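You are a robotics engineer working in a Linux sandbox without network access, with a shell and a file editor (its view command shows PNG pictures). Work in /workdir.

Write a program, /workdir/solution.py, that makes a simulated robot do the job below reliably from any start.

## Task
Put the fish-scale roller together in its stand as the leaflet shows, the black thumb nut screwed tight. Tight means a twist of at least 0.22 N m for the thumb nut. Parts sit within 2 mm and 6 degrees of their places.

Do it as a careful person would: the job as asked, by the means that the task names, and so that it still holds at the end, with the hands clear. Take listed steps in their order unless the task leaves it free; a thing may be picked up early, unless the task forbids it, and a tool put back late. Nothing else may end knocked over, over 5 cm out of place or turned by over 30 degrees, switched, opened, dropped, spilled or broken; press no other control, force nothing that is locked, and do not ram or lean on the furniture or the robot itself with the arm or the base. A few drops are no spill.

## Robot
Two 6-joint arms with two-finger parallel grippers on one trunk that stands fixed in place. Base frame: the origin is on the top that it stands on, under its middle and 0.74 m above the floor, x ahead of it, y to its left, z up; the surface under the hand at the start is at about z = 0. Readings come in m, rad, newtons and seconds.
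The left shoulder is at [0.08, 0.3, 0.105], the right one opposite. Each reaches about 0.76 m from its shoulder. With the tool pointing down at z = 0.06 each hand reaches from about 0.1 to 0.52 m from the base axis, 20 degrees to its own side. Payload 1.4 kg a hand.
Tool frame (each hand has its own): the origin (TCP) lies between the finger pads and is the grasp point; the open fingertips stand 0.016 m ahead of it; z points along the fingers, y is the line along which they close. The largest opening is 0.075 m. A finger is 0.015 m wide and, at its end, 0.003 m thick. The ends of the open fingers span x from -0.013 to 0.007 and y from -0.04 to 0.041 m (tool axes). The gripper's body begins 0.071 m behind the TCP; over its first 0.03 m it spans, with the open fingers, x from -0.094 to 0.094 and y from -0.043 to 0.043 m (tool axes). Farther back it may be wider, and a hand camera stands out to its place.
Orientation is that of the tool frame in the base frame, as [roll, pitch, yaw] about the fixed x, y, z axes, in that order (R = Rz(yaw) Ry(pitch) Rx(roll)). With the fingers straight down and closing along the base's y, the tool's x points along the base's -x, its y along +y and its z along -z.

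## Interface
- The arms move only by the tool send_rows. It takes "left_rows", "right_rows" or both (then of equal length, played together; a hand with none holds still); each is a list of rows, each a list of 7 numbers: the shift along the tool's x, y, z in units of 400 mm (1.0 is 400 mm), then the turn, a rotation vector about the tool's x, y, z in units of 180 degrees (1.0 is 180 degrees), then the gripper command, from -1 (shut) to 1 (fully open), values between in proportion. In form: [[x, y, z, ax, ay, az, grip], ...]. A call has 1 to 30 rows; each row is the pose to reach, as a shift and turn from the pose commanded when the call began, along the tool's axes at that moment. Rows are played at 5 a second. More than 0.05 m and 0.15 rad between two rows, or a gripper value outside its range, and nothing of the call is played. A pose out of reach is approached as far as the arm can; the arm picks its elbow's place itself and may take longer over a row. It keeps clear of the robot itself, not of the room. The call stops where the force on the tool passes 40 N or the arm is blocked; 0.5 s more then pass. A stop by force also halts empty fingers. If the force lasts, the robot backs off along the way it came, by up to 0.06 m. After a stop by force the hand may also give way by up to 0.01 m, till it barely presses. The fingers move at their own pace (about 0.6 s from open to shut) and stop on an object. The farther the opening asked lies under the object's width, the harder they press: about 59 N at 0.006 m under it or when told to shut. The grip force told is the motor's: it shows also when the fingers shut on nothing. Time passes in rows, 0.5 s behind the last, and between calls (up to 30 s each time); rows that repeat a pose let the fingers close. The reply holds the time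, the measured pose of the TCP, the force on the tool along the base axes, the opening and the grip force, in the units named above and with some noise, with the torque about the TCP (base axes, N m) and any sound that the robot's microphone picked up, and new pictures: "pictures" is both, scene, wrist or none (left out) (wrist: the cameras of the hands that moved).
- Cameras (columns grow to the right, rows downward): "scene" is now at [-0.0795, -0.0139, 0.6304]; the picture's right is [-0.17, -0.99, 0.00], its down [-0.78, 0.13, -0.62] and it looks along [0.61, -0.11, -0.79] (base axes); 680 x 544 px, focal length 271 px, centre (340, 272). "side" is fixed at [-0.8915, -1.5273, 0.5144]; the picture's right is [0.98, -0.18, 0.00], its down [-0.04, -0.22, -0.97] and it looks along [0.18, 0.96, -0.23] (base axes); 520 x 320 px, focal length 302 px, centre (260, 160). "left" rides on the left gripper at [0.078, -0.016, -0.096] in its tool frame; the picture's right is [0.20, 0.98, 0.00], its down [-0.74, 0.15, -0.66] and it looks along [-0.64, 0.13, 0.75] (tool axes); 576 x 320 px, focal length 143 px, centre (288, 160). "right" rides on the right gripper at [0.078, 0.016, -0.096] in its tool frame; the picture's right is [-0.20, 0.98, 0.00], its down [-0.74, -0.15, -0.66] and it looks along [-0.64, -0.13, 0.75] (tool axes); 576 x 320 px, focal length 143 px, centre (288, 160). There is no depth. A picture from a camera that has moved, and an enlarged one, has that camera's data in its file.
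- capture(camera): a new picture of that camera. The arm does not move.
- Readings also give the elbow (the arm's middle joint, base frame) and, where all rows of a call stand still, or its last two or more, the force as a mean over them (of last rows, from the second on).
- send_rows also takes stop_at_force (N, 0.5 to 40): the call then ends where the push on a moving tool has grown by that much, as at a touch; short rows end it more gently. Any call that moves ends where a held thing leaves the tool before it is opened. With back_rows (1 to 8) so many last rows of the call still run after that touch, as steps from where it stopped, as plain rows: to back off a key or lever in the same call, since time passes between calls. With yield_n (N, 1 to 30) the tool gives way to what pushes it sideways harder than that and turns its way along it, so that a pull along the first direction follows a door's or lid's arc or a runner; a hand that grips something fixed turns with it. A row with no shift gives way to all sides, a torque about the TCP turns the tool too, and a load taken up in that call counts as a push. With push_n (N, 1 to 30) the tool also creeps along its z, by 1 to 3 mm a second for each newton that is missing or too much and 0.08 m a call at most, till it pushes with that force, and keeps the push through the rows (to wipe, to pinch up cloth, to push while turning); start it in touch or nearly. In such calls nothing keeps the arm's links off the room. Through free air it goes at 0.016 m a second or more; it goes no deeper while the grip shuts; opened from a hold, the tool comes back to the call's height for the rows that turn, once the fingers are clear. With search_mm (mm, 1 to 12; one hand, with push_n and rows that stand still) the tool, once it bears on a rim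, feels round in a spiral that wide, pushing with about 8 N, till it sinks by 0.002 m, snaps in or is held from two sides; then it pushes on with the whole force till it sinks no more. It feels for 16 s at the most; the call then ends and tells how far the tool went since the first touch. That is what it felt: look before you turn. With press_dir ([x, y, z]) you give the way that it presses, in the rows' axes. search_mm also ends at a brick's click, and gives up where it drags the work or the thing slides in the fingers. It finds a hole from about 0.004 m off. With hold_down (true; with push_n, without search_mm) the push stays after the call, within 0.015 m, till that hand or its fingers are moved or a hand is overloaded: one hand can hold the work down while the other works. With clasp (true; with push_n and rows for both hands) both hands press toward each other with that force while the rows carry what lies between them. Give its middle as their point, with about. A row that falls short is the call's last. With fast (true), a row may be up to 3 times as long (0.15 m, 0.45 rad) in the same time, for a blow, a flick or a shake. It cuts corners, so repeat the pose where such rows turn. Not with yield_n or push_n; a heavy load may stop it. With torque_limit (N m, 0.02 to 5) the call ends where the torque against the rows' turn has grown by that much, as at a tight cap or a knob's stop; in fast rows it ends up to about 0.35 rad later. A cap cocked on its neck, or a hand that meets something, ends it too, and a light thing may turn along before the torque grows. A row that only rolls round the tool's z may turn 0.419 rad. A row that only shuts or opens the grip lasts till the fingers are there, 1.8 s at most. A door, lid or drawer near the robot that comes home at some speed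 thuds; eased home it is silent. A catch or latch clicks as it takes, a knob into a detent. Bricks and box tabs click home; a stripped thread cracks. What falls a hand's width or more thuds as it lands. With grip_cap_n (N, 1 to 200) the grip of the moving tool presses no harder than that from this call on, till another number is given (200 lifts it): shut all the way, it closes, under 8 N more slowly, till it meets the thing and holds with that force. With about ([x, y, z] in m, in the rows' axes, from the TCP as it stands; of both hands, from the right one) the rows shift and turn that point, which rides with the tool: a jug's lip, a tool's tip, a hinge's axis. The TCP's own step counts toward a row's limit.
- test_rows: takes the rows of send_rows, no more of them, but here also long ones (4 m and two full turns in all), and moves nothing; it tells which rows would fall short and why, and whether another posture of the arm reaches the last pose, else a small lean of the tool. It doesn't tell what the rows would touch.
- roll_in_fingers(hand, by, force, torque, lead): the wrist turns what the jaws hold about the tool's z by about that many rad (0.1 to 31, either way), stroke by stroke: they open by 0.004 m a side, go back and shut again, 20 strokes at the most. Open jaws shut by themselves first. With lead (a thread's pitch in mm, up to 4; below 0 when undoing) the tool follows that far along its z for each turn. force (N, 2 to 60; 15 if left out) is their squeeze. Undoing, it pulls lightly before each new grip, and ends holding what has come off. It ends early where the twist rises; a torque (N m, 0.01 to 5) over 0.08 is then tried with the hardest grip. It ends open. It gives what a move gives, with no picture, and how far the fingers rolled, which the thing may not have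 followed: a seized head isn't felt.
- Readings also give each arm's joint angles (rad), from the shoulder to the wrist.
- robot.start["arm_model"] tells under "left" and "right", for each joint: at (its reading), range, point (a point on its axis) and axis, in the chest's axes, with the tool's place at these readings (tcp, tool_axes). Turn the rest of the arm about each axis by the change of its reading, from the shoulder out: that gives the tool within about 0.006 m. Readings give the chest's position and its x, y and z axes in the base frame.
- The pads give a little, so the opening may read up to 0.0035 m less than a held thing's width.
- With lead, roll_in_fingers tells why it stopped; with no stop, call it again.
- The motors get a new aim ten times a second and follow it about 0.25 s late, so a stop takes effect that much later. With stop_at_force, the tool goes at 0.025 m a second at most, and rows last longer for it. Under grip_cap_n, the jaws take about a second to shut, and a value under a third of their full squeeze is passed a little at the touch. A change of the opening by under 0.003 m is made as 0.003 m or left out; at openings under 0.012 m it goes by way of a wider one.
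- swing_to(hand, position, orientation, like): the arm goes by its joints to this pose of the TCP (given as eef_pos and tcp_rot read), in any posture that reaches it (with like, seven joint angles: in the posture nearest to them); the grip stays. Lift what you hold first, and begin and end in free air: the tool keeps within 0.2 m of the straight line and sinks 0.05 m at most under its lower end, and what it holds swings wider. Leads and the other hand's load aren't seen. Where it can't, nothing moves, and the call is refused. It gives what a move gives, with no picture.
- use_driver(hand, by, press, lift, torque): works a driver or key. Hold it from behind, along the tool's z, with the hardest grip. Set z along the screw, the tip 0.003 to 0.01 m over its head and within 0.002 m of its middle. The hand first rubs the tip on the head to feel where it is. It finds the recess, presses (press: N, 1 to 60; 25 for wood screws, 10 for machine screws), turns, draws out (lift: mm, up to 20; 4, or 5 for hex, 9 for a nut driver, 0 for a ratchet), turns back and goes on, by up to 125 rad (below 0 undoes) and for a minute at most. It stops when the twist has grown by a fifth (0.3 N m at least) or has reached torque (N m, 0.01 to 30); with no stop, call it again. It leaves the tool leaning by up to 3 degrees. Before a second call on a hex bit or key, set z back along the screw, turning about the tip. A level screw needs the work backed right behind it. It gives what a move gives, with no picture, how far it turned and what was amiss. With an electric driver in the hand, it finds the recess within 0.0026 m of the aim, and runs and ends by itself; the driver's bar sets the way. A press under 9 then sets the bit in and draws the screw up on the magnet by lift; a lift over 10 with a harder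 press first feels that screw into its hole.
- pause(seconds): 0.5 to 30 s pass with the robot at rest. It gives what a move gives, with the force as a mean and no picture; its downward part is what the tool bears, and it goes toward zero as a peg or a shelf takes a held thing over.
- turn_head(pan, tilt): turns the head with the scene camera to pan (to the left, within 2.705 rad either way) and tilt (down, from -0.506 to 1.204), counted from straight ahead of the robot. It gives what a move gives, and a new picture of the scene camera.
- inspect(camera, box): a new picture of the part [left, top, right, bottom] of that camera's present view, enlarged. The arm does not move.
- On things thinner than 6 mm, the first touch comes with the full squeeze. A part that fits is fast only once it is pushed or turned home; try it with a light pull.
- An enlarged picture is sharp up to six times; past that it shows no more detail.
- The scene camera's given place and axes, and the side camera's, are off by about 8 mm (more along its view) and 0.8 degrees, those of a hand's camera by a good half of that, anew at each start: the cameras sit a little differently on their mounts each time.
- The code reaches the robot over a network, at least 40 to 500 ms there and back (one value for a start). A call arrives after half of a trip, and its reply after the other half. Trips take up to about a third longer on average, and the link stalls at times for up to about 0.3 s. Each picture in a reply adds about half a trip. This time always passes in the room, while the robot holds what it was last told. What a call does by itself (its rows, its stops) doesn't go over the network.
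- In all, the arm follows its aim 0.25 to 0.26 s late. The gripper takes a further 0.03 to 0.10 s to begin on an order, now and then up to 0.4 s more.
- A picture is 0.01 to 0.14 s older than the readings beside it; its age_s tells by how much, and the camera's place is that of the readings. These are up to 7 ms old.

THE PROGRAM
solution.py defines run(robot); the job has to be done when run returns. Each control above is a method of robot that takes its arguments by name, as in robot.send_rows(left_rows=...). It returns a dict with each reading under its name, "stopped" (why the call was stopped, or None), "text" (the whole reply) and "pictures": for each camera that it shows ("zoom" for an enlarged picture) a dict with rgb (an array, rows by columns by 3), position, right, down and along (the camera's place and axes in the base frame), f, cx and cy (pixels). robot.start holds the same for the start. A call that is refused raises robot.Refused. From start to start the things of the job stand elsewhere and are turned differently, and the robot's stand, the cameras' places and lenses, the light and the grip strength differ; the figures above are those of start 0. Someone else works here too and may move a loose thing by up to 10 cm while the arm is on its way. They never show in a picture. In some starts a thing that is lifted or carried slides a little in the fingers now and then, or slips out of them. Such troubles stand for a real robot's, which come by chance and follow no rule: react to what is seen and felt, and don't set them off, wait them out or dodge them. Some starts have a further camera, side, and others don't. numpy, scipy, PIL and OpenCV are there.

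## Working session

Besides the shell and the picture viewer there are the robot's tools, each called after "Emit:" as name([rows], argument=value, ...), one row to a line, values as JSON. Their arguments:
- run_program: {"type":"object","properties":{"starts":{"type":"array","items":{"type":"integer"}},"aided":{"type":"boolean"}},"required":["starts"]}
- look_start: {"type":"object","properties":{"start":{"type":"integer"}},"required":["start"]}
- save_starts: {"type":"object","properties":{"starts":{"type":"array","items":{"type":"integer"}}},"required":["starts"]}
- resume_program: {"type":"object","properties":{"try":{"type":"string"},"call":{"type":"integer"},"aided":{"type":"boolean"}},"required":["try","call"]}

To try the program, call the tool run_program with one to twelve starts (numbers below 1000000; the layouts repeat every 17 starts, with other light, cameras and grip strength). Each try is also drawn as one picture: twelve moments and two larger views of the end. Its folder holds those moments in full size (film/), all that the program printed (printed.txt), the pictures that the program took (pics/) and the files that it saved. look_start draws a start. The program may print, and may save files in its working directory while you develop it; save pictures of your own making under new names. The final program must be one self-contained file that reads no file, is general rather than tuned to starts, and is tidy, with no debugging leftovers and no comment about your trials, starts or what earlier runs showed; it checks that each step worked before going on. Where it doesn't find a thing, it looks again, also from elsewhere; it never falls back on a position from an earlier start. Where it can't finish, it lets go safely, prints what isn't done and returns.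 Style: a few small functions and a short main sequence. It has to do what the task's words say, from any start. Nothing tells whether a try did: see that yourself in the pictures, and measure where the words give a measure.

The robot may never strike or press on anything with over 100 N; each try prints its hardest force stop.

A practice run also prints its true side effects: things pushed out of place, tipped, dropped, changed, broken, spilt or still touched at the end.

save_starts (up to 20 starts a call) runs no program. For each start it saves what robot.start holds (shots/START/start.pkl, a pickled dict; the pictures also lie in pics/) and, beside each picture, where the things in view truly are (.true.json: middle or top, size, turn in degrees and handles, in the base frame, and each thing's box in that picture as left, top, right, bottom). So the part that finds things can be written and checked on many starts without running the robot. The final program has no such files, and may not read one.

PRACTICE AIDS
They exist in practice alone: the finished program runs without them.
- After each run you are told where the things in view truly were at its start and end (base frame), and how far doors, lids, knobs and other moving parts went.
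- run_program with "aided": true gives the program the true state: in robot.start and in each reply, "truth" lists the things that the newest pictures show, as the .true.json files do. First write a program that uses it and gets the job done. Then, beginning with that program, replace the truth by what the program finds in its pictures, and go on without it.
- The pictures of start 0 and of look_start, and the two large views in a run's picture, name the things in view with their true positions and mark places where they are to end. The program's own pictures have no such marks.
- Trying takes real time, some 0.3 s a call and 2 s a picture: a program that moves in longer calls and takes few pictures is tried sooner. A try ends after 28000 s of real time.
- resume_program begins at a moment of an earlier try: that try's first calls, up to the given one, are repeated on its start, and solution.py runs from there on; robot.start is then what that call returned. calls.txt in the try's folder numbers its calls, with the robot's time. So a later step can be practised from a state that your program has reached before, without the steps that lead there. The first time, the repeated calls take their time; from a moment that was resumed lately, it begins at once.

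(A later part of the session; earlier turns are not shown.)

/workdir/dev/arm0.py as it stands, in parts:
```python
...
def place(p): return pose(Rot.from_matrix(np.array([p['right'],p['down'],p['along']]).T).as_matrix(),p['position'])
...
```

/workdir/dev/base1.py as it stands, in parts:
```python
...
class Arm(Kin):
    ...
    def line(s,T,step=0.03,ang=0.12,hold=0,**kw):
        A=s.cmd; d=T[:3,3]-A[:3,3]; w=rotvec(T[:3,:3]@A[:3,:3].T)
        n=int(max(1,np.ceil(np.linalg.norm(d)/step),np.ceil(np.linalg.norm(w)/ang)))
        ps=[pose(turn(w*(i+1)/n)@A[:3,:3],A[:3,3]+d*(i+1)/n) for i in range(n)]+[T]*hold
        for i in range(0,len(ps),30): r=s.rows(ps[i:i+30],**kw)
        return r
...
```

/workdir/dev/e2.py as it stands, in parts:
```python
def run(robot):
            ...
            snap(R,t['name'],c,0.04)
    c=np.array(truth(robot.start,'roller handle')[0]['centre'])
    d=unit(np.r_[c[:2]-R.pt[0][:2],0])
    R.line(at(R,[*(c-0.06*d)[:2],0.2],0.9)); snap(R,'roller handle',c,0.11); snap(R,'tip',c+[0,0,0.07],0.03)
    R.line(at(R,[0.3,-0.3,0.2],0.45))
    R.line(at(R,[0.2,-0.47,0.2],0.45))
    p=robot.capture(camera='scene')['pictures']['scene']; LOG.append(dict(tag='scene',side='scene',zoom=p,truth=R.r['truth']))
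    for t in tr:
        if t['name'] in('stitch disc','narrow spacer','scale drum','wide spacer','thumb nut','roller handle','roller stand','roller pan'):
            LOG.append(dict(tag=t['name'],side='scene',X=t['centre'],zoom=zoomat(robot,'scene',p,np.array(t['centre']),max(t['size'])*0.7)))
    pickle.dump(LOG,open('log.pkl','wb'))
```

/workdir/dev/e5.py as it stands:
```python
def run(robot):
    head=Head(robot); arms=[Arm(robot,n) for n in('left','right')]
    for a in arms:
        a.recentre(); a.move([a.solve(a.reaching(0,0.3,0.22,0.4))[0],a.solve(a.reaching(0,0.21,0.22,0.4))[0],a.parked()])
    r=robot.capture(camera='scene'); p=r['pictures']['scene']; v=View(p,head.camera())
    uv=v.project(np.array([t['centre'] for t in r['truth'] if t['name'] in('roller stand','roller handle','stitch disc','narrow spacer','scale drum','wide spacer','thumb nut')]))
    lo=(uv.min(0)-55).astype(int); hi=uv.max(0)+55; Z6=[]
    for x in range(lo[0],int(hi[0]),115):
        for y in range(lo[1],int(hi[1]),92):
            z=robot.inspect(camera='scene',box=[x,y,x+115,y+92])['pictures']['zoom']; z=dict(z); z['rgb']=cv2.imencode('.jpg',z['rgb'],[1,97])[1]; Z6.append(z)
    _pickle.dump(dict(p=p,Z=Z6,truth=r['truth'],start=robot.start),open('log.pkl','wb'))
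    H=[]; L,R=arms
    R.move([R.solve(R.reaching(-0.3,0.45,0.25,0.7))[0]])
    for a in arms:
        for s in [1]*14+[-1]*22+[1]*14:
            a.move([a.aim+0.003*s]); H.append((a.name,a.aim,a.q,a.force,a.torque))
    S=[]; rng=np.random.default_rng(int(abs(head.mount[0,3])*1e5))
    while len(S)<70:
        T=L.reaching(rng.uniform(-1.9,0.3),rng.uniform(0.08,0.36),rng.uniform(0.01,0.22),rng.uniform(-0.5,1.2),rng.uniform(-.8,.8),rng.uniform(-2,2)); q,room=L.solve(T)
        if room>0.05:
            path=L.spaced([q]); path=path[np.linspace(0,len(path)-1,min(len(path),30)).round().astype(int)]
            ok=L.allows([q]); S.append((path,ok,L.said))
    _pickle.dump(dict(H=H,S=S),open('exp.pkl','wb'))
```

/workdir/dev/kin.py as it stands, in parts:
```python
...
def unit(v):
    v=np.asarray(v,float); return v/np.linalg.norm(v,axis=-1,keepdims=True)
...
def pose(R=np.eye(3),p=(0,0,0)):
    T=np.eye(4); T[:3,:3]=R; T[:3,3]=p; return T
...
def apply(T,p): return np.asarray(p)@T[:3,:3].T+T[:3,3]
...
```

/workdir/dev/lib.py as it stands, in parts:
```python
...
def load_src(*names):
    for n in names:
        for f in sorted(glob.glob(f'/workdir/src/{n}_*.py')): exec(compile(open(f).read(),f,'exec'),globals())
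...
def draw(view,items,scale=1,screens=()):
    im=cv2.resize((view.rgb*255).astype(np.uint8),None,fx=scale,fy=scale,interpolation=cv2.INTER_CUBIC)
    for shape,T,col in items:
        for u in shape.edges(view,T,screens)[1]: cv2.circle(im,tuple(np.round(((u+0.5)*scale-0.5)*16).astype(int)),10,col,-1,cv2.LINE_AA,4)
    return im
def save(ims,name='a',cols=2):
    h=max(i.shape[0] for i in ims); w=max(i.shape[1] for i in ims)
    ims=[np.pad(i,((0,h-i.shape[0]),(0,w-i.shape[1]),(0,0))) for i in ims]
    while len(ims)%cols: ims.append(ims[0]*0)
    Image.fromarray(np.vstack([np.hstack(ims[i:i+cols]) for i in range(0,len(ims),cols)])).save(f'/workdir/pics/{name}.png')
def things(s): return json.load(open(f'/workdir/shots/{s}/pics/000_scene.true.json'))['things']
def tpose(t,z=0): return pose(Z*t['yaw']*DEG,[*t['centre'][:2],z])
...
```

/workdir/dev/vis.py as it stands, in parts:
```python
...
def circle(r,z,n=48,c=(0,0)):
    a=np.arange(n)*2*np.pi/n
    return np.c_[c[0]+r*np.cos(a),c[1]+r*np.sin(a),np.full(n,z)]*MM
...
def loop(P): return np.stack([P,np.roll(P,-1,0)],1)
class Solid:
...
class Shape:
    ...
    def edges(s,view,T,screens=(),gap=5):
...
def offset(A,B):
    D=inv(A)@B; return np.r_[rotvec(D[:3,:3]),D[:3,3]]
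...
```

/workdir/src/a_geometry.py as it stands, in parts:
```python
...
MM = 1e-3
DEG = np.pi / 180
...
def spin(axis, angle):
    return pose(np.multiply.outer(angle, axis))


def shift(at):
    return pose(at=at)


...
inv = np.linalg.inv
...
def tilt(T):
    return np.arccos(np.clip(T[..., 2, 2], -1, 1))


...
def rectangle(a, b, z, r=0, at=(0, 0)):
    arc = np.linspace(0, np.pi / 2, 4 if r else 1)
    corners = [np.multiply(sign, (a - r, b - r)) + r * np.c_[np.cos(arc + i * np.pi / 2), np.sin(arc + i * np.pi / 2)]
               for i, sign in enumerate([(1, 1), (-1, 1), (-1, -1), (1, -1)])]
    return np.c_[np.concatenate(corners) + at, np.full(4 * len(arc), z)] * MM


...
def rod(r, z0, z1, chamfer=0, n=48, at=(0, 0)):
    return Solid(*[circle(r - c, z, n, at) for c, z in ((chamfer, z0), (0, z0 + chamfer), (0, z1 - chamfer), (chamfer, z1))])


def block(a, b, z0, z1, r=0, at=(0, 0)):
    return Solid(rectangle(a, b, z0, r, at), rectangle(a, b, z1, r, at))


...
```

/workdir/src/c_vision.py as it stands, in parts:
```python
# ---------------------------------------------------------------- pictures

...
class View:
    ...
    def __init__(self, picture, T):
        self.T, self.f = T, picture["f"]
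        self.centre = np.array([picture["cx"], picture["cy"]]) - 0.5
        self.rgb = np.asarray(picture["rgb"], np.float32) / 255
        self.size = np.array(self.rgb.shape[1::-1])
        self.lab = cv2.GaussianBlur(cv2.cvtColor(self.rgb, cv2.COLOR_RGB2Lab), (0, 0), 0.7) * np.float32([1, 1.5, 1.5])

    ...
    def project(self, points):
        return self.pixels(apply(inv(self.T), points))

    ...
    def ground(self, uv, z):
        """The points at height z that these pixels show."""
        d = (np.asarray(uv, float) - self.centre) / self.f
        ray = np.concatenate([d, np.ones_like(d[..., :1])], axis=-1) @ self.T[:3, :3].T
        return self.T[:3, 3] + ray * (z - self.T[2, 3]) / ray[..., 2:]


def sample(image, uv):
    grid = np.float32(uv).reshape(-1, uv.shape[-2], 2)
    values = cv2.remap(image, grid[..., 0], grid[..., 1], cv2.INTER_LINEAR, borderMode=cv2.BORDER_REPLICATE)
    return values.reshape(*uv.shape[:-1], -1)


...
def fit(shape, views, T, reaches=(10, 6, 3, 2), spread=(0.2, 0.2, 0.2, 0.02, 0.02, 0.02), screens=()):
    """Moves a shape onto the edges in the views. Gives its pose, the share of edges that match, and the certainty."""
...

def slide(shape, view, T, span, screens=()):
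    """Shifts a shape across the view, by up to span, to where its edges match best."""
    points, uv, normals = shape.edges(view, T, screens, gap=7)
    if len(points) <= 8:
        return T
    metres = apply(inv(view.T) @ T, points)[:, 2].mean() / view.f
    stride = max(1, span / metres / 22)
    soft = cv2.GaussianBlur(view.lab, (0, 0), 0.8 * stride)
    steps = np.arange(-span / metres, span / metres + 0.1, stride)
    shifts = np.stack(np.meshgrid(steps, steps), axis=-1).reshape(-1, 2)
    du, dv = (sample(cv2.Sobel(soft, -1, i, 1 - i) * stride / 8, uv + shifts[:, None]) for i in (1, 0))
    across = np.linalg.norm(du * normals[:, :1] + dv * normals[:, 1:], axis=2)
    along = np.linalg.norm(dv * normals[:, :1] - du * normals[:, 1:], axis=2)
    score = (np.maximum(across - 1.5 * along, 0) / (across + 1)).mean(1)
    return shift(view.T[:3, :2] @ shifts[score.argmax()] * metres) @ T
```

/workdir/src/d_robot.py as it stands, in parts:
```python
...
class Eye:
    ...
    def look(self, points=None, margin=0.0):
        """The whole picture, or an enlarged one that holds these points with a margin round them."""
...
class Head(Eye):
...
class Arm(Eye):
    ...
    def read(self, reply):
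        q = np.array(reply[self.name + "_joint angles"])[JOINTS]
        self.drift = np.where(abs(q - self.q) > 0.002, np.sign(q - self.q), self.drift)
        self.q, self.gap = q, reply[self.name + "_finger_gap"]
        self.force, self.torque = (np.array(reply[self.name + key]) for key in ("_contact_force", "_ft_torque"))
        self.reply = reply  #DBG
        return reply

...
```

```bash
cd /workdir/src; cat > b_models.py <<'E'
# ---------------------------------------------------------------- the things of the job

class Thing:
    """A thing of the job. Its frame lies in the middle of its underside; T is None while it is not found."""

    def __init__(self, name, shape, bulk, turns):
        self.name, self.shape, self.bulk, self.turns, self.T = name, shape, bulk, turns, None


class Part(Thing):
    """A part of the roller. It is held by a round band of the given width, and ends with its underside at seat."""

    def __init__(self, name, shape, colour, width, band, seat, turns=0, bulk=None):
        super().__init__(name, shape, bulk or [rod(width / 2 + 0.4, *band, n=12)], turns)
        self.colour, self.width, self.band, self.seat = colour, width * MM, np.multiply(band, MM), seat * MM
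        self.middle = Z * band[1] / 2 * MM
        self.points = np.concatenate([solid.points for solid in self.bulk])


def ring(name, colour, width, height, seat, chamfer=0.7, rim=None):
    creases = [loop(circle(*(rim or (width / 2, height - chamfer)))), loop(circle(5.35, height - 0.2)), loop(circle(5.35, 0.2))]
    return Part(name, Shape([rod(width / 2, 0, height, chamfer)], creases), colour, width, (0, height), seat)


def lobes(r, z):
    points = circle(r, z, 64)
    return points * (1 + np.outer(0.045 * (np.cos(np.arange(64) * np.pi / 4) - 1), (1, 1, 0)))


def make_parts():
    """The parts in the leaflet's order."""
    handle = Shape([block(12, 12, 0, 78, 3.5), rod(16, 78, 84), rod(5, 84, 152, 0.5), rod(3.75, 152, 164, 0.8)], [loop(circle(16, 84))])
    nut = Shape([Solid(circle(14, 0), lobes(17, 1.5), lobes(17, 17.5), circle(13.85, 20))], [loop(circle(13.85, 20)), loop(circle(4.5, 0))])
    return [Part("handle", handle, (-0.1, -0.8, 0.1), 32, (78, 84), 8, 4, [block(12, 12, 0, 78), rod(16.4, 78, 84, n=12), rod(5.3, 84, 164, n=8)]),
            ring("lower stitch disc", "white", 47.7, 8, 92, 0.35, (23.5, 8)),
            ring("narrow spacer", (-0.7, 0, 0.4), 34, 10, 100),
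            ring("scale drum", (0.7, 0.1, -0.9), 45, 26, 110),
            ring("wide spacer", (-0.45, 0.25, -0.5), 34, 16, 136),
            ring("upper stitch disc", "white", 47.7, 8, 152, 0.35, (23.5, 8)),
            Part("thumb nut", nut, "black", 33, (0, 20), 160, 8)]


def make_stand():
    creases = [loop(rectangle(50, 50, 45)), loop(rectangle(12.45, 12.45, 45))]
    return Thing("stand", Shape([], creases), [block(65, 65, 0, 8), block(50, 50, 8, 45)], 4)


def make_pan():
    creases = [loop(rectangle(114, 159, 14, 14)), loop(rectangle(95, 135, 8, at=(-6, -9))),
               loop(rectangle(25, 25, 32, at=(-15, 95))), loop(rectangle(13, 13, 32, at=(-15, 95)))]
    rim = [block(a, b, 0, 15, at=(x * s, y * s)) for a, b, x, y in ((3, 160, 112, 0), (115, 3, 0, 157)) for s in (1, -1)]
    pegs = [Solid(circle(11, 8, 8, at), circle(11, 18, 8, at), circle(4.5, 25, 8, at))
            for at in ((-60, 20), (45, 20), (-60, -45), (-60, -110), (45, -110))]
    return Thing("pan", Shape([], creases), [block(112, 157, 0, 8), block(25, 25, 8, 32, at=(-15, 95)), *rim, *pegs], 1)


def make_leaflet():
    def panel(half, low, high):
        return loop(np.array([(x, 0.4545 * up - 96.5, 0.892 * up) for x, up in ((-half, low), (half, low), (half, high), (-half, high))]) * MM)
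    bulk = Solid(rectangle(210, 97, 0), rectangle(210, 2, 266, at=(0, 39)))
    return Thing("leaflet", Shape([], [panel(210, 0, 297), panel(200, 10, 267), panel(200, 97, 182)]), [bulk], 1)


E
cat > e_search.py <<'E'
# ---------------------------------------------------------------- finding things

CELL = 3 * MM
TOP = np.stack(np.meshgrid(np.arange(-0.06, 0.9, CELL), np.arange(-0.48, 0.66, CELL)), axis=-1)  # the bench, as a map


def from_above(view, image, z):
    return sample(image, view.project(np.dstack([TOP, np.full(TOP.shape[:2], z)])))


def grain(view, z):
    """A map of how edges at height z run, as doubled angles."""
    top = from_above(view, view.lab, z)
    twice = np.sum((cv2.Sobel(top, -1, 1, 0) + 1j * cv2.Sobel(top, -1, 0, 1)) ** 2, axis=2)
    twice /= abs(twice) + 200
    return cv2.GaussianBlur(np.float32(np.dstack([twice.real, twice.imag])), (0, 0), 1)


def find_upright(thing, view):
    """Tries every place and turn on the bench for a large thing. Gives its pose and how well it matches."""
    lines = np.concatenate(thing.shape.creases)
    lines = lines[lines[:, 0, 2] == lines[:, 1, 2]]
    pad = int(np.linalg.norm(lines[..., :2], axis=2).max() / CELL) + 2
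    maps = {z: np.pad(grain(view, z), ((pad, pad), (pad, pad), (0, 0))) for z in set(lines[:, 0, 2])}
    tries = []
    for yaw in np.arange(0, 2 * np.pi / thing.turns, 3 / pad):
        score = 0
        for z, top in maps.items():
            stencil = np.zeros((2 * pad + 1, 2 * pad + 1, 2), np.float32)
            for a, b in apply(spin(Z, yaw), lines[lines[:, 0, 2] == z])[..., :2] / CELL + pad:
                twice = 2 * np.arctan2(*(b - a)[::-1])
                cv2.line(stencil, a.round().astype(int), b.round().astype(int), (-np.cos(twice), -np.sin(twice)))
            score = score + cv2.matchTemplate(top, stencil, cv2.TM_CCORR)
        tries.append((score.max(), pose(Z * yaw, [*TOP.reshape(-1, 2)[score.argmax()], 0])))
    tries.sort(key=lambda t: -t[0])
    fits = [fit(thing.shape, [view], T, (3, 2, 2), (0.004, 0.004, 0.05, 0.02, 0.02, 0.004)) for _, T in tries[:4]]
    return max(fits, key=lambda f: f[1])[:2]


def likeness(view, colour, bench):
    """How much each pixel looks like this colour, given as the logarithm of its ratio to the bench's colour."""
    ratio = np.log((cv2.GaussianBlur(view.rgb, (0, 0), 0.8) + 0.02) / (bench + 0.02))
    light = ratio.mean(2)
    tint = ratio - light[..., None]
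    strength = np.linalg.norm(tint, axis=2) + 1e-6
    if isinstance(colour, str):
        return np.float32(np.clip((light if colour == "white" else -0.8 * light) / 0.25 - 0.6, 0, 1) * np.clip(3 - strength / 0.12, 0, 1))
    return np.float32(np.clip((tint @ unit(colour - np.mean(colour)) / strength - 0.8) / 0.12, 0, 1) * np.clip(strength / 0.15 - 0.8, 0, 1))


def blobs(part, view, bench, count):
    """The places on the bench that look most like a patch of the part's colour and size."""
    top = from_above(view, likeness(view, part.colour, bench), 0.02)[..., 0]
    r = part.width / 2 / CELL
    score = cv2.GaussianBlur(top, (0, 0), 0.8 * r) - 1.5 * cv2.GaussianBlur(top, (0, 0), 2 * r)
    peaks = (score == cv2.dilate(score, np.ones((9, 9)))) & (score > 0.02)
    return [np.r_[at, 0.02] for at in TOP[peaks][np.argsort(-score[peaks])[:count]]]


def attitudes(part):
    """Ways in which a part may stand, lean or lie."""
    long = part.points[:, 2].max() > 0.1
    leans = [(0, 1)] + ([(30, 16), (60, 32), (80, 36), (98, 36)] if long else [(20, 6), (40, 10), (65, 12), (90, 16)])
    return [spin(Z, way) @ spin(Y, lean * DEG) @ spin(Z, turn)
            for lean, ways in leans + [(180, 1)] * (part.turns == 8)
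            for way in np.arange(ways) * 2 * np.pi / ways
            for turn in (np.arange(3) * 2 * np.pi / 3 / part.turns if part.turns else [0])]


def fill(part, view, T, bench):
    """How much of the part's body shows its colour."""
    body = part.shape.solids[0].points
    inside = body.mean(0) + (body - body.mean(0)) * np.linspace(0.5, 0.95, len(body))[np.arange(len(body)) * 7 % len(body), None]
    return sample(likeness(view, part.colour, bench), view.project(apply(T, inside))).mean()


def examine(part, view, at, bench):
    """Fits the part, however it lies, to what the view shows round a place. Gives its pose and how well it matches."""
    tries, pixel = [], view.project(at)
    for A in attitudes(part):
        height = apply(A, part.middle)[2] - apply(A, part.points)[:, 2].min() + 0.008
        tries.append(slide(part.shape, view, shift(view.ground(pixel, height)) @ A @ shift(-part.middle), 0.012 + part.middle[2] / 2))
    tries.sort(key=lambda t: -t[1])
    fits = [fit(part.shape, [view], T, (6, 4, 3, 2, 2), (0.3, 0.3, 0.3, 0.015, 0.015, 0.015)) for T, _ in tries[:14]]
    T, match, _ = max(fits, key=lambda f: f[1] - 0.02 * tilt(f[0]))
    return T, match * min(1, fill(part, view, T, bench) / 0.3)


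E
python3 - <<'E'
s=open('c_vision.py').read()
i=s.index('def slide(')
s=s[:i]+'''def slide(shape, view, T, span, screens=()):
    """Shifts a shape across the view, by up to span, to where its edges match best. Gives its pose and a score."""
    points, uv, normals = shape.edges(view, T, screens, gap=7)
    if len(points) <= 8:
        return T, 0.0
    metres = apply(inv(view.T) @ T, points)[:, 2].mean() / view.f
    stride = int(span / metres / 14) + 1
    steps = np.arange(-span / metres, span / metres + 0.1, stride)
    shifts = np.stack(np.meshgrid(steps, steps), axis=-1).reshape(-1, 2)
    twice = (normals @ (1, 1j)) ** 2
    score = (sample(view.grain(stride), uv + shifts[:, None]) * np.c_[twice.real, twice.imag]).sum(2).clip(0).mean(1)
    return shift(view.T[:3, :2] @ shifts[score.argmax()] * metres) @ T, score.max()


'''
s=s.replace('''

def sample(image''','''
    def grain(self, scale):
        if scale not in self.grains:
            self.grains[scale] = grain(self.lab, scale)
        return self.grains[scale]


def grain(image, scale):
    """Which way the edges of an image run, at a scale in pixels: the cosine and sine of twice their normal's angle."""
    soft = cv2.GaussianBlur(image, (0, 0), 0.6 * scale) * scale
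    twice = np.sum((cv2.Sobel(soft, -1, 1, 0) + 1j * cv2.Sobel(soft, -1, 0, 1)) ** 2, axis=2)
    twice /= abs(twice) + 200
    return cv2.GaussianBlur(np.float32(np.dstack([twice.real, twice.imag])), (0, 0), 0.7 * scale)


def sample(image''',1)
s=s.replace('self.T, self.f = T, picture["f"]','self.T, self.f, self.grains = T, picture["f"], {}')
open('c_vision.py','w').write(s)
s=open('e_search.py').read()
i=s.index('def grain('); j=s.index('def find_upright')
s=s[:i]+s[j:]
s=s.replace('np.pad(grain(view, z),','np.pad(grain(from_above(view, view.lab, z), 1),')
open('e_search.py','w').write(s)
E
cd ../dev; cat > s1.py <<'E'
from lib import *
import lib,time
lib.dbg=print; load_src('d','e'); from lib import *
class Fake:
    def __init__(s,D):
        s.D=D; s.start=D['start']; p=D['p']; big=cv2.resize(p['rgb'],None,fx=6,fy=6,interpolation=cv2.INTER_CUBIC)
        for z in D['Z']:
            k=6*p['f']/z['f']; M=np.array([[k,0,6*p['cx']-.5-k*(z['cx']-.5)],[0,k,6*p['cy']-.5-k*(z['cy']-.5)]])
            im=cv2.imdecode(z['rgb'],1); m=cv2.warpAffine(im[...,0]*0+255,M,big.shape[1::-1])>60
            big[m]=cv2.warpAffine(im,M,big.shape[1::-1],borderMode=cv2.BORDER_REPLICATE)[m]
        s.big=big
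    def capture(s,camera): return {'pictures':{'scene':s.D['p']}}
    def inspect(s,camera,box):
        l,t,r,b=box; k=680/(r-l); p=s.D['p']
        im=cv2.resize(s.big[6*t:6*b,6*l:6*r],None,fx=k/6,fy=k/6,interpolation=cv2.INTER_AREA)
        return {'pictures':{'zoom':dict(rgb=im,f=p['f']*k,cx=(p['cx']-l)*k,cy=(p['cy']-t)*k)}}
def tname(n): return {'handle':'roller handle','stand':'roller stand','pan':'roller pan'}.get(n,n.replace('lower ','').replace('upper ',''))
if __name__=='__main__':
  ims=[];big=[]
  for s in map(int,sys.argv[1:]):
    D=pickle.load(open(glob.glob(f'../runs/00[89]_start{s}/log.pkl')[0],'rb')); R=Fake(D); head=Head(R); v=head.look(); t0=time.time()
    tr=lambda n:[t for t in things(s) if t['name']==tname(n)]
    stand=make_stand(); T,q0=find_upright(stand,v); z=head.look(T[:3,3]+Z*.03,.09); T,q,_=fit(stand.shape,[z],T,(10,6,3,2))
    S=tpose(tr('stand')[0]); S=min((S@spin(Z,k*np.pi/2) for k in range(4)),key=lambda A:np.linalg.norm(offset(A,T)[:3]))
    head.mount=S@inv(T)@head.mount; v=head.look(); out=f'{s} stand {q0:.2f} {q:.2f}'; items=[]
    for th in(make_pan(),make_leaflet()):
        T,q=find_upright(th,v); o=offset(tpose(tr(th.name)[0]),T)*U; out+=f' {th.name} {q:.2f} {o[2]:.0f}d {np.linalg.norm(o[3:]):.0f}'; items.append((th.shape,T,(255,0,0)))
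    big.append(draw(v,items,2)[40:800,150:1150]); out+=f' t{time.time()-t0:.0f}'
    bench=np.median(from_above(v,v.rgb,0)[60:280,50:160],axis=(0,1))
    for p in make_parts():
        if 'upper' in p.name: continue
        out+='\n   '+p.name
        for at in blobs(p,v,bench,4):
            z=head.look(at,.05); T,q=examine(p,z,at,bench); c=apply(T,Z*p.points[:,2].max()/2); t=min(tr(p.name),key=lambda t:np.linalg.norm(c-t['centre'])); e=np.linalg.norm(c-t['centre'])*1000
            if e<35:
                out+=f' [{q:.2f} e{e:.0f} t{tilt(T)/DEG:.0f}/{t["tilt"]}]'; u=z.project(c).astype(int); h=90 if p.turns!=4 else 170
                im=np.pad(draw(z,[(p.shape,T,(255,0,0))]),((h,h),(h,h),(0,0)))[u[1]:u[1]+2*h,u[0]:u[0]+2*h]; ims.append(cv2.resize(im,(180,180),interpolation=cv2.INTER_AREA))
            else: out+=f' x{q:.2f}'
    print(out.replace('\n  ',' |').replace('lower stitch ','').replace(' spacer','').replace('scale ','').replace('thumb ',''),f't{time.time()-t0:.0f}',flush=True)
  save(ims,'a'+sys.argv[1],7); save(big[:2],'b'+sys.argv[1])
E
export OMP_NUM_THREADS=1 OPENBLAS_NUM_THREADS=1; python3 s1.py 0 1 2 3 4 5 6 7 8 > o1 2>&1 & python3 s1.py 9 10 11 12 13 14 15 16 > o2 2>&1; wait; cat o1 o2
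```

```text
0 stand 1.00 1.00 pan 0.69 -0d 2 leaflet 0.45 165d 667 t13 | handle [0.87 e8 t1/0] [0.88 e4 t1/0] x0.00 | disc x0.49 [0.97 e7 t0/0] x0.74 x0.74 | narrow [0.95 e3 t1/0] | drum [0.97 e2 t0/0] x0.45 x0.48 x0.57 | wide x0.72 [0.98 e5 t22/33] x0.63 x0.44 | nut x0.80 [0.67 e3 t172/5] x0.59 x0.51 t22
1 stand 0.76 1.00 pan 0.81 -1d 3 leaflet 0.76 -1d 5 t13 | handle [0.83 e6 t1/0] [0.82 e4 t1/0] x0.00 x0.00 | disc [0.95 e7 t0/0] x0.92 x0.30 x0.68 | narrow [0.93 e2 t0/0] x0.48 | drum [0.97 e2 t0/0] x0.47 x0.35 x0.49 | wide [0.96 e3 t32/32] x0.56 x0.43 x0.31 | nut x0.59 x0.58 [0.68 e20 t1/0] x0.62 t26
2 stand 0.65 1.00 pan 0.69 -0d 3 leaflet 0.72 -0d 3 t14 | handle [0.56 e13 t100/99] x0.00 | disc x0.40 x0.24 [0.91 e6 t0/0] x0.84 | narrow [0.93 e2 t0/0] | drum [0.94 e5 t22/22] x0.43 x0.38 x0.41 | wide [0.94 e2 t0/0] x0.72 x0.41 x0.52 | nut [0.86 e6 t1/0] x0.75 x0.56 x0.38 t22
3 stand 1.00 1.00 pan 0.76 0d 1 leaflet 0.77 0d 4 t13 | handle [0.76 e9 t99/98] [0.74 e16 t99/98] x0.00 x0.00 | disc x0.50 [0.97 e7 t0/0] x0.26 [0.66 e10 t1/0] | narrow [0.96 e1 t0/0] | drum [0.94 e1 t22/22] x0.47 x0.44 x0.47 | wide x0.85 [0.43 e2 t14/14] x0.60 x0.55 | nut [0.83 e6 t2/0] x0.78 x0.59 x0.65 t24
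4 stand 1.00 1.00 pan 0.73 -0d 4 leaflet 0.75 -1d 7 t14 | handle [0.83 e7 t1/0] [0.82 e3 t0/0] | disc [0.95 e7 t0/0] x0.46 x0.25 x0.72 | narrow [0.97 e3 t0/0] | drum [0.97 e2 t14/14] x0.44 x0.42 x0.45 | wide [0.94 e3 t0/0] x0.69 x0.33 x0.50 | nut [0.64 e3 t175/0] x0.60 x0.58 x0.47 t21
5 stand 1.00 1.00 pan 0.72 0d 3 leaflet 0.74 1d 3 t14 | handle [0.86 e7 t1/0] [0.82 e4 t1/0] x0.00 | disc x0.44 [0.95 e8 t0/0] x0.76 x0.29 | narrow [0.96 e3 t1/0] | drum [0.97 e2 t0/0] x0.35 x0.40 x0.28 | wide [0.94 e3 t0/0] x0.78 x0.50 x0.47 | nut [0.65 e4 t106/5] x0.73 x0.58 x0.62 t23
6 stand 1.00 1.00 pan 0.71 0d 2 leaflet 0.80 0d 5 t13 | handle x0.11 x0.00 x0.00 | disc x0.41 [0.94 e7 t0/0] x0.34 x0.76 | narrow [0.98 e1 t0/0] | drum [0.97 e3 t27/27] x0.42 x0.43 x0.45 | wide x0.55 [0.94 e2 t30/30] x0.50 x0.30 | nut x0.70 [0.67 e1 t173/0] x0.57 x0.58 t22
7 stand 1.00 1.00 pan 0.73 0d 2 leaflet 0.76 0d 7 t13 | handle [0.49 e9 t97/99] | disc [0.95 e8 t0/0] x0.26 x0.25 x0.65 | narrow [0.96 e1 t0/0] | drum [0.93 e2 t0/0] x0.57 x0.49 x0.46 | wide [0.94 e2 t0/0] x0.70 x0.57 x0.75 | nut x0.71 x0.57 x0.28 x0.59 t19
8 stand 1.00 1.00 pan 0.75 0d 3 leaflet 0.40 88d 542 t13 | handle [0.79 e23 t59/59] [0.78 e10 t62/59] x0.00 | disc [0.96 e7 t0/0] x0.30 x0.86 x0.65 | narrow [0.93 e2 t0/0] | drum [0.94 e2 t0/0] x0.51 x0.52 x0.51 | wide [0.94 e3 t28/28] x0.69 x0.50 x0.55 | nut [0.83 e7 t2/0] x0.81 x0.63 x0.48 t22
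9 stand 1.00 1.00 pan 0.76 -0d 1 leaflet 0.63 86d 535 t13 | handle [0.86 e7 t1/0] [0.85 e4 t1/0] | disc [0.93 e7 t0/0] [0.95 e11 t1/0] x0.37 x0.74 | narrow [0.95 e4 t0/0] | drum [0.95 e4 t0/0] x0.43 x0.47 x0.49 | wide [0.95 e4 t0/0] x0.65 x0.50 x0.51 | nut [0.62 e4 t11/4] x0.75 x0.60 x0.57 t20
10 stand 1.00 1.00 pan 0.78 1d 2 leaflet 0.49 90d 591 t14 | handle [0.84 e7 t1/0] [0.84 e4 t1/0] x0.00 | disc [0.95 e7 t0/0] x0.31 [0.77 e10 t0/0] x0.89 | narrow [0.97 e2 t0/0] | drum [0.95 e2 t0/0] x0.42 x0.30 x0.45 | wide [0.94 e1 t0/0] x0.67 x0.49 x0.38 | nut x0.66 [0.87 e5 t2/0] x0.62 x0.59 t23
11 stand 0.88 0.99 pan 0.71 -0d 3 leaflet 0.38 89d 527 t14 | handle [0.44 e7 t1/0] | disc [0.95 e6 t0/0] x0.31 x0.74 x0.32 | narrow [0.96 e1 t0/0] | drum [0.95 e3 t1/0] x0.51 x0.45 x0.38 | wide [0.88 e1 t40/40] x0.69 x0.29 x0.21 | nut [0.62 e6 t3/0] x0.62 x0.55 x0.56 t20
12 stand 0.93 1.00 pan 0.68 0d 2 leaflet 0.79 -1d 6 t14 | handle [0.74 e5 t0/0] | disc [0.94 e6 t0/0] x0.31 x0.52 [0.96 e6 t0/0] | narrow [0.97 e2 t1/0] | drum [0.98 e3 t24/24] x0.39 x0.42 x0.38 | wide [0.79 e1 t0/0] x0.67 x0.63 x0.64 | nut [0.91 e5 t1/0] x0.78 x0.60 x0.63 t19
13 stand 1.00 1.00 pan 0.57 -0d 8 leaflet 0.72 0d 7 t14 | handle | disc x0.25 x0.77 [0.91 e6 t0/0] [0.44 e3 t98/0] | narrow [0.91 e3 t0/0] | drum [0.96 e1 t0/0] x0.39 x0.22 x0.44 | wide [0.94 e3 t0/0] x0.73 x0.43 x0.67 | nut [0.71 e4 t2/0] x0.75 x0.58 x0.35 t18
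14 stand 0.92 1.00 pan 0.77 -0d 2 leaflet 0.69 -0d 5 t14 | handle [0.85 e4 t1/0] [0.84 e1 t1/0] x0.00 | disc [0.89 e6 t0/0] x0.35 x0.26 x0.83 | narrow [0.92 e1 t0/0] | drum [0.93 e6 t22/21] x0.31 x0.34 x0.41 | wide [0.92 e2 t30/30] x0.78 x0.40 x0.62 | nut x0.61 x0.59 x0.54 x0.36 t24
15 stand 0.59 1.00 pan 0.40 89d 389 leaflet 0.71 -1d 4 t14 | handle x0.00 | disc x0.34 x0.24 [0.72 e6 t0/0] x0.45 | narrow [0.91 e2 t0/0] | drum [0.91 e4 t14/14] x0.38 x0.51 x0.45 | wide [0.85 e4 t0/0] x0.56 x0.44 x0.63 | nut x0.64 [0.86 e7 t1/0] x0.59 x0.61 t20
16 stand 1.00 1.00 pan 0.76 -0d 3 leaflet 0.78 -0d 7 t13 | handle [0.72 e14 t99/99] [0.59 e17 t102/99] | disc [0.98 e5 t0/0] x0.32 x0.25 [0.38 e10 t2/0] | narrow x0.58 [0.98 e1 t0/0] | drum [0.96 e2 t1/0] x0.47 x0.38 x0.51 | wide [0.95 e1 t0/0] x0.81 x0.47 x0.52 | nut x0.85 x0.54 x0.43 x0.45 t20
```

```bash
cd /workdir && ls . src dev && wc -l src/* && cat src/a_geometry.py src/b_models.py
```

```text
.:
__pycache__
dev
pics
runs
shots
show.py
solution.py
src
start0

dev:
arm0.py
base1.py
dbg.py
e1.py
e2.py
e3.py
e4.py
e5.py
fit_003_start0.pkl
fit_004_start12.pkl
fit_004_start16.pkl
fit_004_start3.pkl
fit_004_start8.pkl
g1.py
g2.py
g3.py
geo.py
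h1.py
h2.py
kin.py
lib.py
mk.sh
o1
o2
quad.py
s1.py
t1.py
t2.py
t3.py
t4.py
t5.py
t6.py
t7.py
t8.py
vis.py

src:
a_geometry.py
b_models.py
c_vision.py
d_robot.py
e_search.py
  135 src/a_geometry.py
   63 src/b_models.py
  107 src/c_vision.py
  168 src/d_robot.py
   80 src/e_search.py
  553 total
"""Puts the fish-scale roller together in its stand and screws the thumb nut tight.

Things are found by fitting their outlines to pictures. Both arms and the head camera are first
calibrated against the stand; each part is then picked, measured in the hand, lined up and set down.
Poses are 4 x 4 matrices in metres; the sizes of things are written in millimetres.
"""
import cv2
import numpy as np
from scipy.optimize import least_squares
from scipy.spatial import ConvexHull
from scipy.spatial.transform import Rotation

MM = 1e-3
DEG = np.pi / 180
X, Y, Z = np.eye(3)


class Trouble(Exception):
    """A step did not work out."""


# ---------------------------------------------------------------- poses

def unit(v):
    return v / np.linalg.norm(v, axis=-1, keepdims=True)


def pose(turn=(0, 0, 0), at=(0, 0, 0)):
    """The pose, or array of poses, with this rotation vector and position."""
    turn, at = np.broadcast_arrays(np.asarray(turn, float), np.asarray(at, float))
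    T = np.zeros(turn.shape[:-1] + (4, 4))
    T[..., :3, :3] = Rotation.from_rotvec(turn.reshape(-1, 3).copy()).as_matrix().reshape(turn.shape + (3,))
    T[..., :3, 3], T[..., 3, 3] = at, 1
    return T


def spin(axis, angle):
    return pose(np.multiply.outer(angle, axis))


def shift(at):
    return pose(at=at)


def frame(axes, at):
    return pose(Rotation.from_matrix(np.transpose(axes)).as_rotvec(), at)


inv = np.linalg.inv


def apply(T, points):
    return points @ np.swapaxes(T[..., :3, :3], -1, -2) + (T[..., None, :3, 3] if T.ndim > 2 else T[:3, 3])


def moved(T, step):
    return T @ pose(step[..., :3], step[..., 3:])


def offset(A, B):
    """The turn and shift that lead from A to B, in A's axes."""
    D = inv(A) @ B
    return np.concatenate([Rotation.from_matrix(D[..., :3, :3]).as_rotvec(), D[..., :3, 3]], axis=-1)


def tilt(T):
    return np.arccos(np.clip(T[..., 2, 2], -1, 1))


# ---------------------------------------------------------------- shapes

def circle(r, z, n=48, at=(0, 0)):
    a = np.arange(n) * 2 * np.pi / n
    return np.c_[at[0] + r * np.cos(a), at[1] + r * np.sin(a), np.full(n, z)] * MM


def rectangle(a, b, z, r=0, at=(0, 0)):
    arc = np.linspace(0, np.pi / 2, 4 if r else 1)
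    corners = [np.multiply(sign, (a - r, b - r)) + r * np.c_[np.cos(arc + i * np.pi / 2), np.sin(arc + i * np.pi / 2)]
               for i, sign in enumerate([(1, 1), (-1, 1), (-1, -1), (1, -1)])]
    return np.c_[np.concatenate(corners) + at, np.full(4 * len(arc), z)] * MM


def loop(points):
    return np.stack([points, np.roll(points, -1, axis=0)], axis=1)


class Solid:
    """The convex hull of some points."""

    def __init__(self, *points):
        self.points = np.concatenate(points)
        self.planes = np.unique(ConvexHull(self.points).equations.round(7), axis=0)

    def hides(self, eye, points, slack=0.25 * MM):
        start = self.planes[:, :3] @ eye + self.planes[:, 3] + slack
        rate = (points - eye) @ self.planes[:, :3].T
        crossing = -start / np.where(abs(rate) < 1e-12, 1e-12, rate)
        return np.where(rate < 0, crossing, 0).max(1) < np.where(rate >= 0, crossing, 1).min(1).clip(max=1)


def rod(r, z0, z1, chamfer=0, n=48, at=(0, 0)):
    return Solid(*[circle(r - c, z, n, at) for c, z in ((chamfer, z0), (0, z0 + chamfer), (0, z1 - chamfer), (chamfer, z1))])


def block(a, b, z0, z1, r=0, at=(0, 0)):
    return Solid(rectangle(a, b, z0, r, at), rectangle(a, b, z1, r, at))


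class Shape:
    """What a thing shows in a picture: the outlines of its solids, and its creases."""

    def __init__(self, solids, creases=(), hidden=()):
        self.solids, self.creases, self.hidden = list(solids), list(creases), list(hidden)

    def edges(self, view, T, screens=(), gap=5):
        """Visible edge points: in the thing's frame, in the picture, and their normals there."""
        M = inv(view.T) @ T
        hulls = [cv2.convexHull(view.pixels(apply(M, s.points)).astype(np.float32), returnPoints=False)[:, 0]
                 for s in self.solids]
        lines = np.concatenate([loop(s.points[i]) for s, i in zip(self.solids, hulls)] + self.creases)
        along = np.diff(view.pixels(apply(M, lines)), axis=1)[:, 0]
        length = np.linalg.norm(along, axis=1).clip(1e-6, 1500)
        ends = np.cumsum(length)
        marks = np.arange(gap / 2, ends[-1], max(gap, ends[-1] / 900))
        i = np.searchsorted(ends, marks)
        points = lines[i, 1] + (lines[i, 0] - lines[i, 1]) * ((ends[i] - marks) / length[i])[:, None]
        seen = view.shows(apply(T, points))
        for solid in self.solids + self.hidden:
            seen[seen] = ~solid.hides(inv(M)[:3, 3], points[seen])
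        for solid, P in screens:
            seen[seen] = ~solid.hides(apply(inv(P), view.T[:3, 3]), apply(inv(P) @ T, points[seen]), -1.5 * MM)
        return points[seen], view.pixels(apply(M, points[seen])), unit(along[i[seen], ::-1] * (1, -1) + 1e-9)


# ---------------------------------------------------------------- the things of the job

class Thing:
    """A thing of the job. Its frame lies in the middle of its underside; T is None while it is not found."""

    def __init__(self, name, shape, bulk, turns):
        self.name, self.shape, self.bulk, self.turns, self.T = name, shape, bulk, turns, None


class Part(Thing):
    """A part of the roller. It is held by a round band of the given width, and ends with its underside at seat."""

    def __init__(self, name, shape, colour, width, band, seat, turns=0, bulk=None):
        super().__init__(name, shape, bulk or [rod(width / 2 + 0.4, *band, n=12)], turns)
        self.colour, self.width, self.band, self.seat = colour, width * MM, np.multiply(band, MM), seat * MM
        self.middle = Z * band[1] / 2 * MM
        self.points = np.concatenate([solid.points for solid in self.bulk])


def ring(name, colour, width, height, seat, chamfer=0.7, rim=None):
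    creases = [loop(circle(*(rim or (width / 2, height - chamfer)))), loop(circle(5.35, height - 0.2)), loop(circle(5.35, 0.2))]
    return Part(name, Shape([rod(width / 2, 0, height, chamfer)], creases), colour, width, (0, height), seat)


def lobes(r, z):
    points = circle(r, z, 64)
    return points * (1 + np.outer(0.045 * (np.cos(np.arange(64) * np.pi / 4) - 1), (1, 1, 0)))


def make_parts():
    """The parts in the leaflet's order."""
    handle = Shape([block(12, 12, 0, 78, 3.5), rod(16, 78, 84), rod(5, 84, 152, 0.5), rod(3.75, 152, 164, 0.8)], [loop(circle(16, 84))])
    nut = Shape([Solid(circle(14, 0), lobes(17, 1.5), lobes(17, 17.5), circle(13.85, 20))], [loop(circle(13.85, 20)), loop(circle(4.5, 0))])
    return [Part("handle", handle, (-0.1, -0.8, 0.1), 32, (78, 84), 8, 4, [block(12, 12, 0, 78), rod(16.4, 78, 84, n=12), rod(5.3, 84, 164, n=8)]),
            ring("lower stitch disc", "white", 47.7, 8, 92, 0.35, (23.5, 8)),
            ring("narrow spacer", (-0.7, 0, 0.4), 34, 10, 100),
            ring("scale drum", (0.7, 0.1, -0.9), 45, 26, 110),
            ring("wide spacer", (-0.45, 0.25, -0.5), 34, 16, 136),
            ring("upper stitch disc", "white", 47.7, 8, 152, 0.35, (23.5, 8)),
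            Part("thumb nut", nut, "black", 33, (0, 20), 160, 8)]


def make_stand():
    creases = [loop(rectangle(50, 50, 45)), loop(rectangle(12.45, 12.45, 45))]
    return Thing("stand", Shape([], creases), [block(65, 65, 0, 8), block(50, 50, 8, 45)], 4)


def make_pan():
    creases = [loop(rectangle(114, 159, 14, 14)), loop(rectangle(95, 135, 8, at=(-6, -9))),
               loop(rectangle(25, 25, 32, at=(-15, 95))), loop(rectangle(13, 13, 32, at=(-15, 95)))]
    rim = [block(a, b, 0, 15, at=(x * s, y * s)) for a, b, x, y in ((3, 160, 112, 0), (115, 3, 0, 157)) for s in (1, -1)]
    pegs = [Solid(circle(11, 8, 8, at), circle(11, 18, 8, at), circle(4.5, 25, 8, at))
            for at in ((-60, 20), (45, 20), (-60, -45), (-60, -110), (45, -110))]
    return Thing("pan", Shape([], creases), [block(112, 157, 0, 8), block(25, 25, 8, 32, at=(-15, 95)), *rim, *pegs], 1)


def make_leaflet():
    def panel(half, low, high):
        return loop(np.array([(x, 0.4545 * up - 96.5, 0.892 * up) for x, up in ((-half, low), (half, low), (half, high), (-half, high))]) * MM)
    bulk = Solid(rectangle(210, 97, 0), rectangle(210, 2, 266, at=(0, 39)))
    return Thing("leaflet", Shape([], [panel(210, 0, 297), panel(200, 10, 267), panel(200, 97, 182)]), [bulk], 1)
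```

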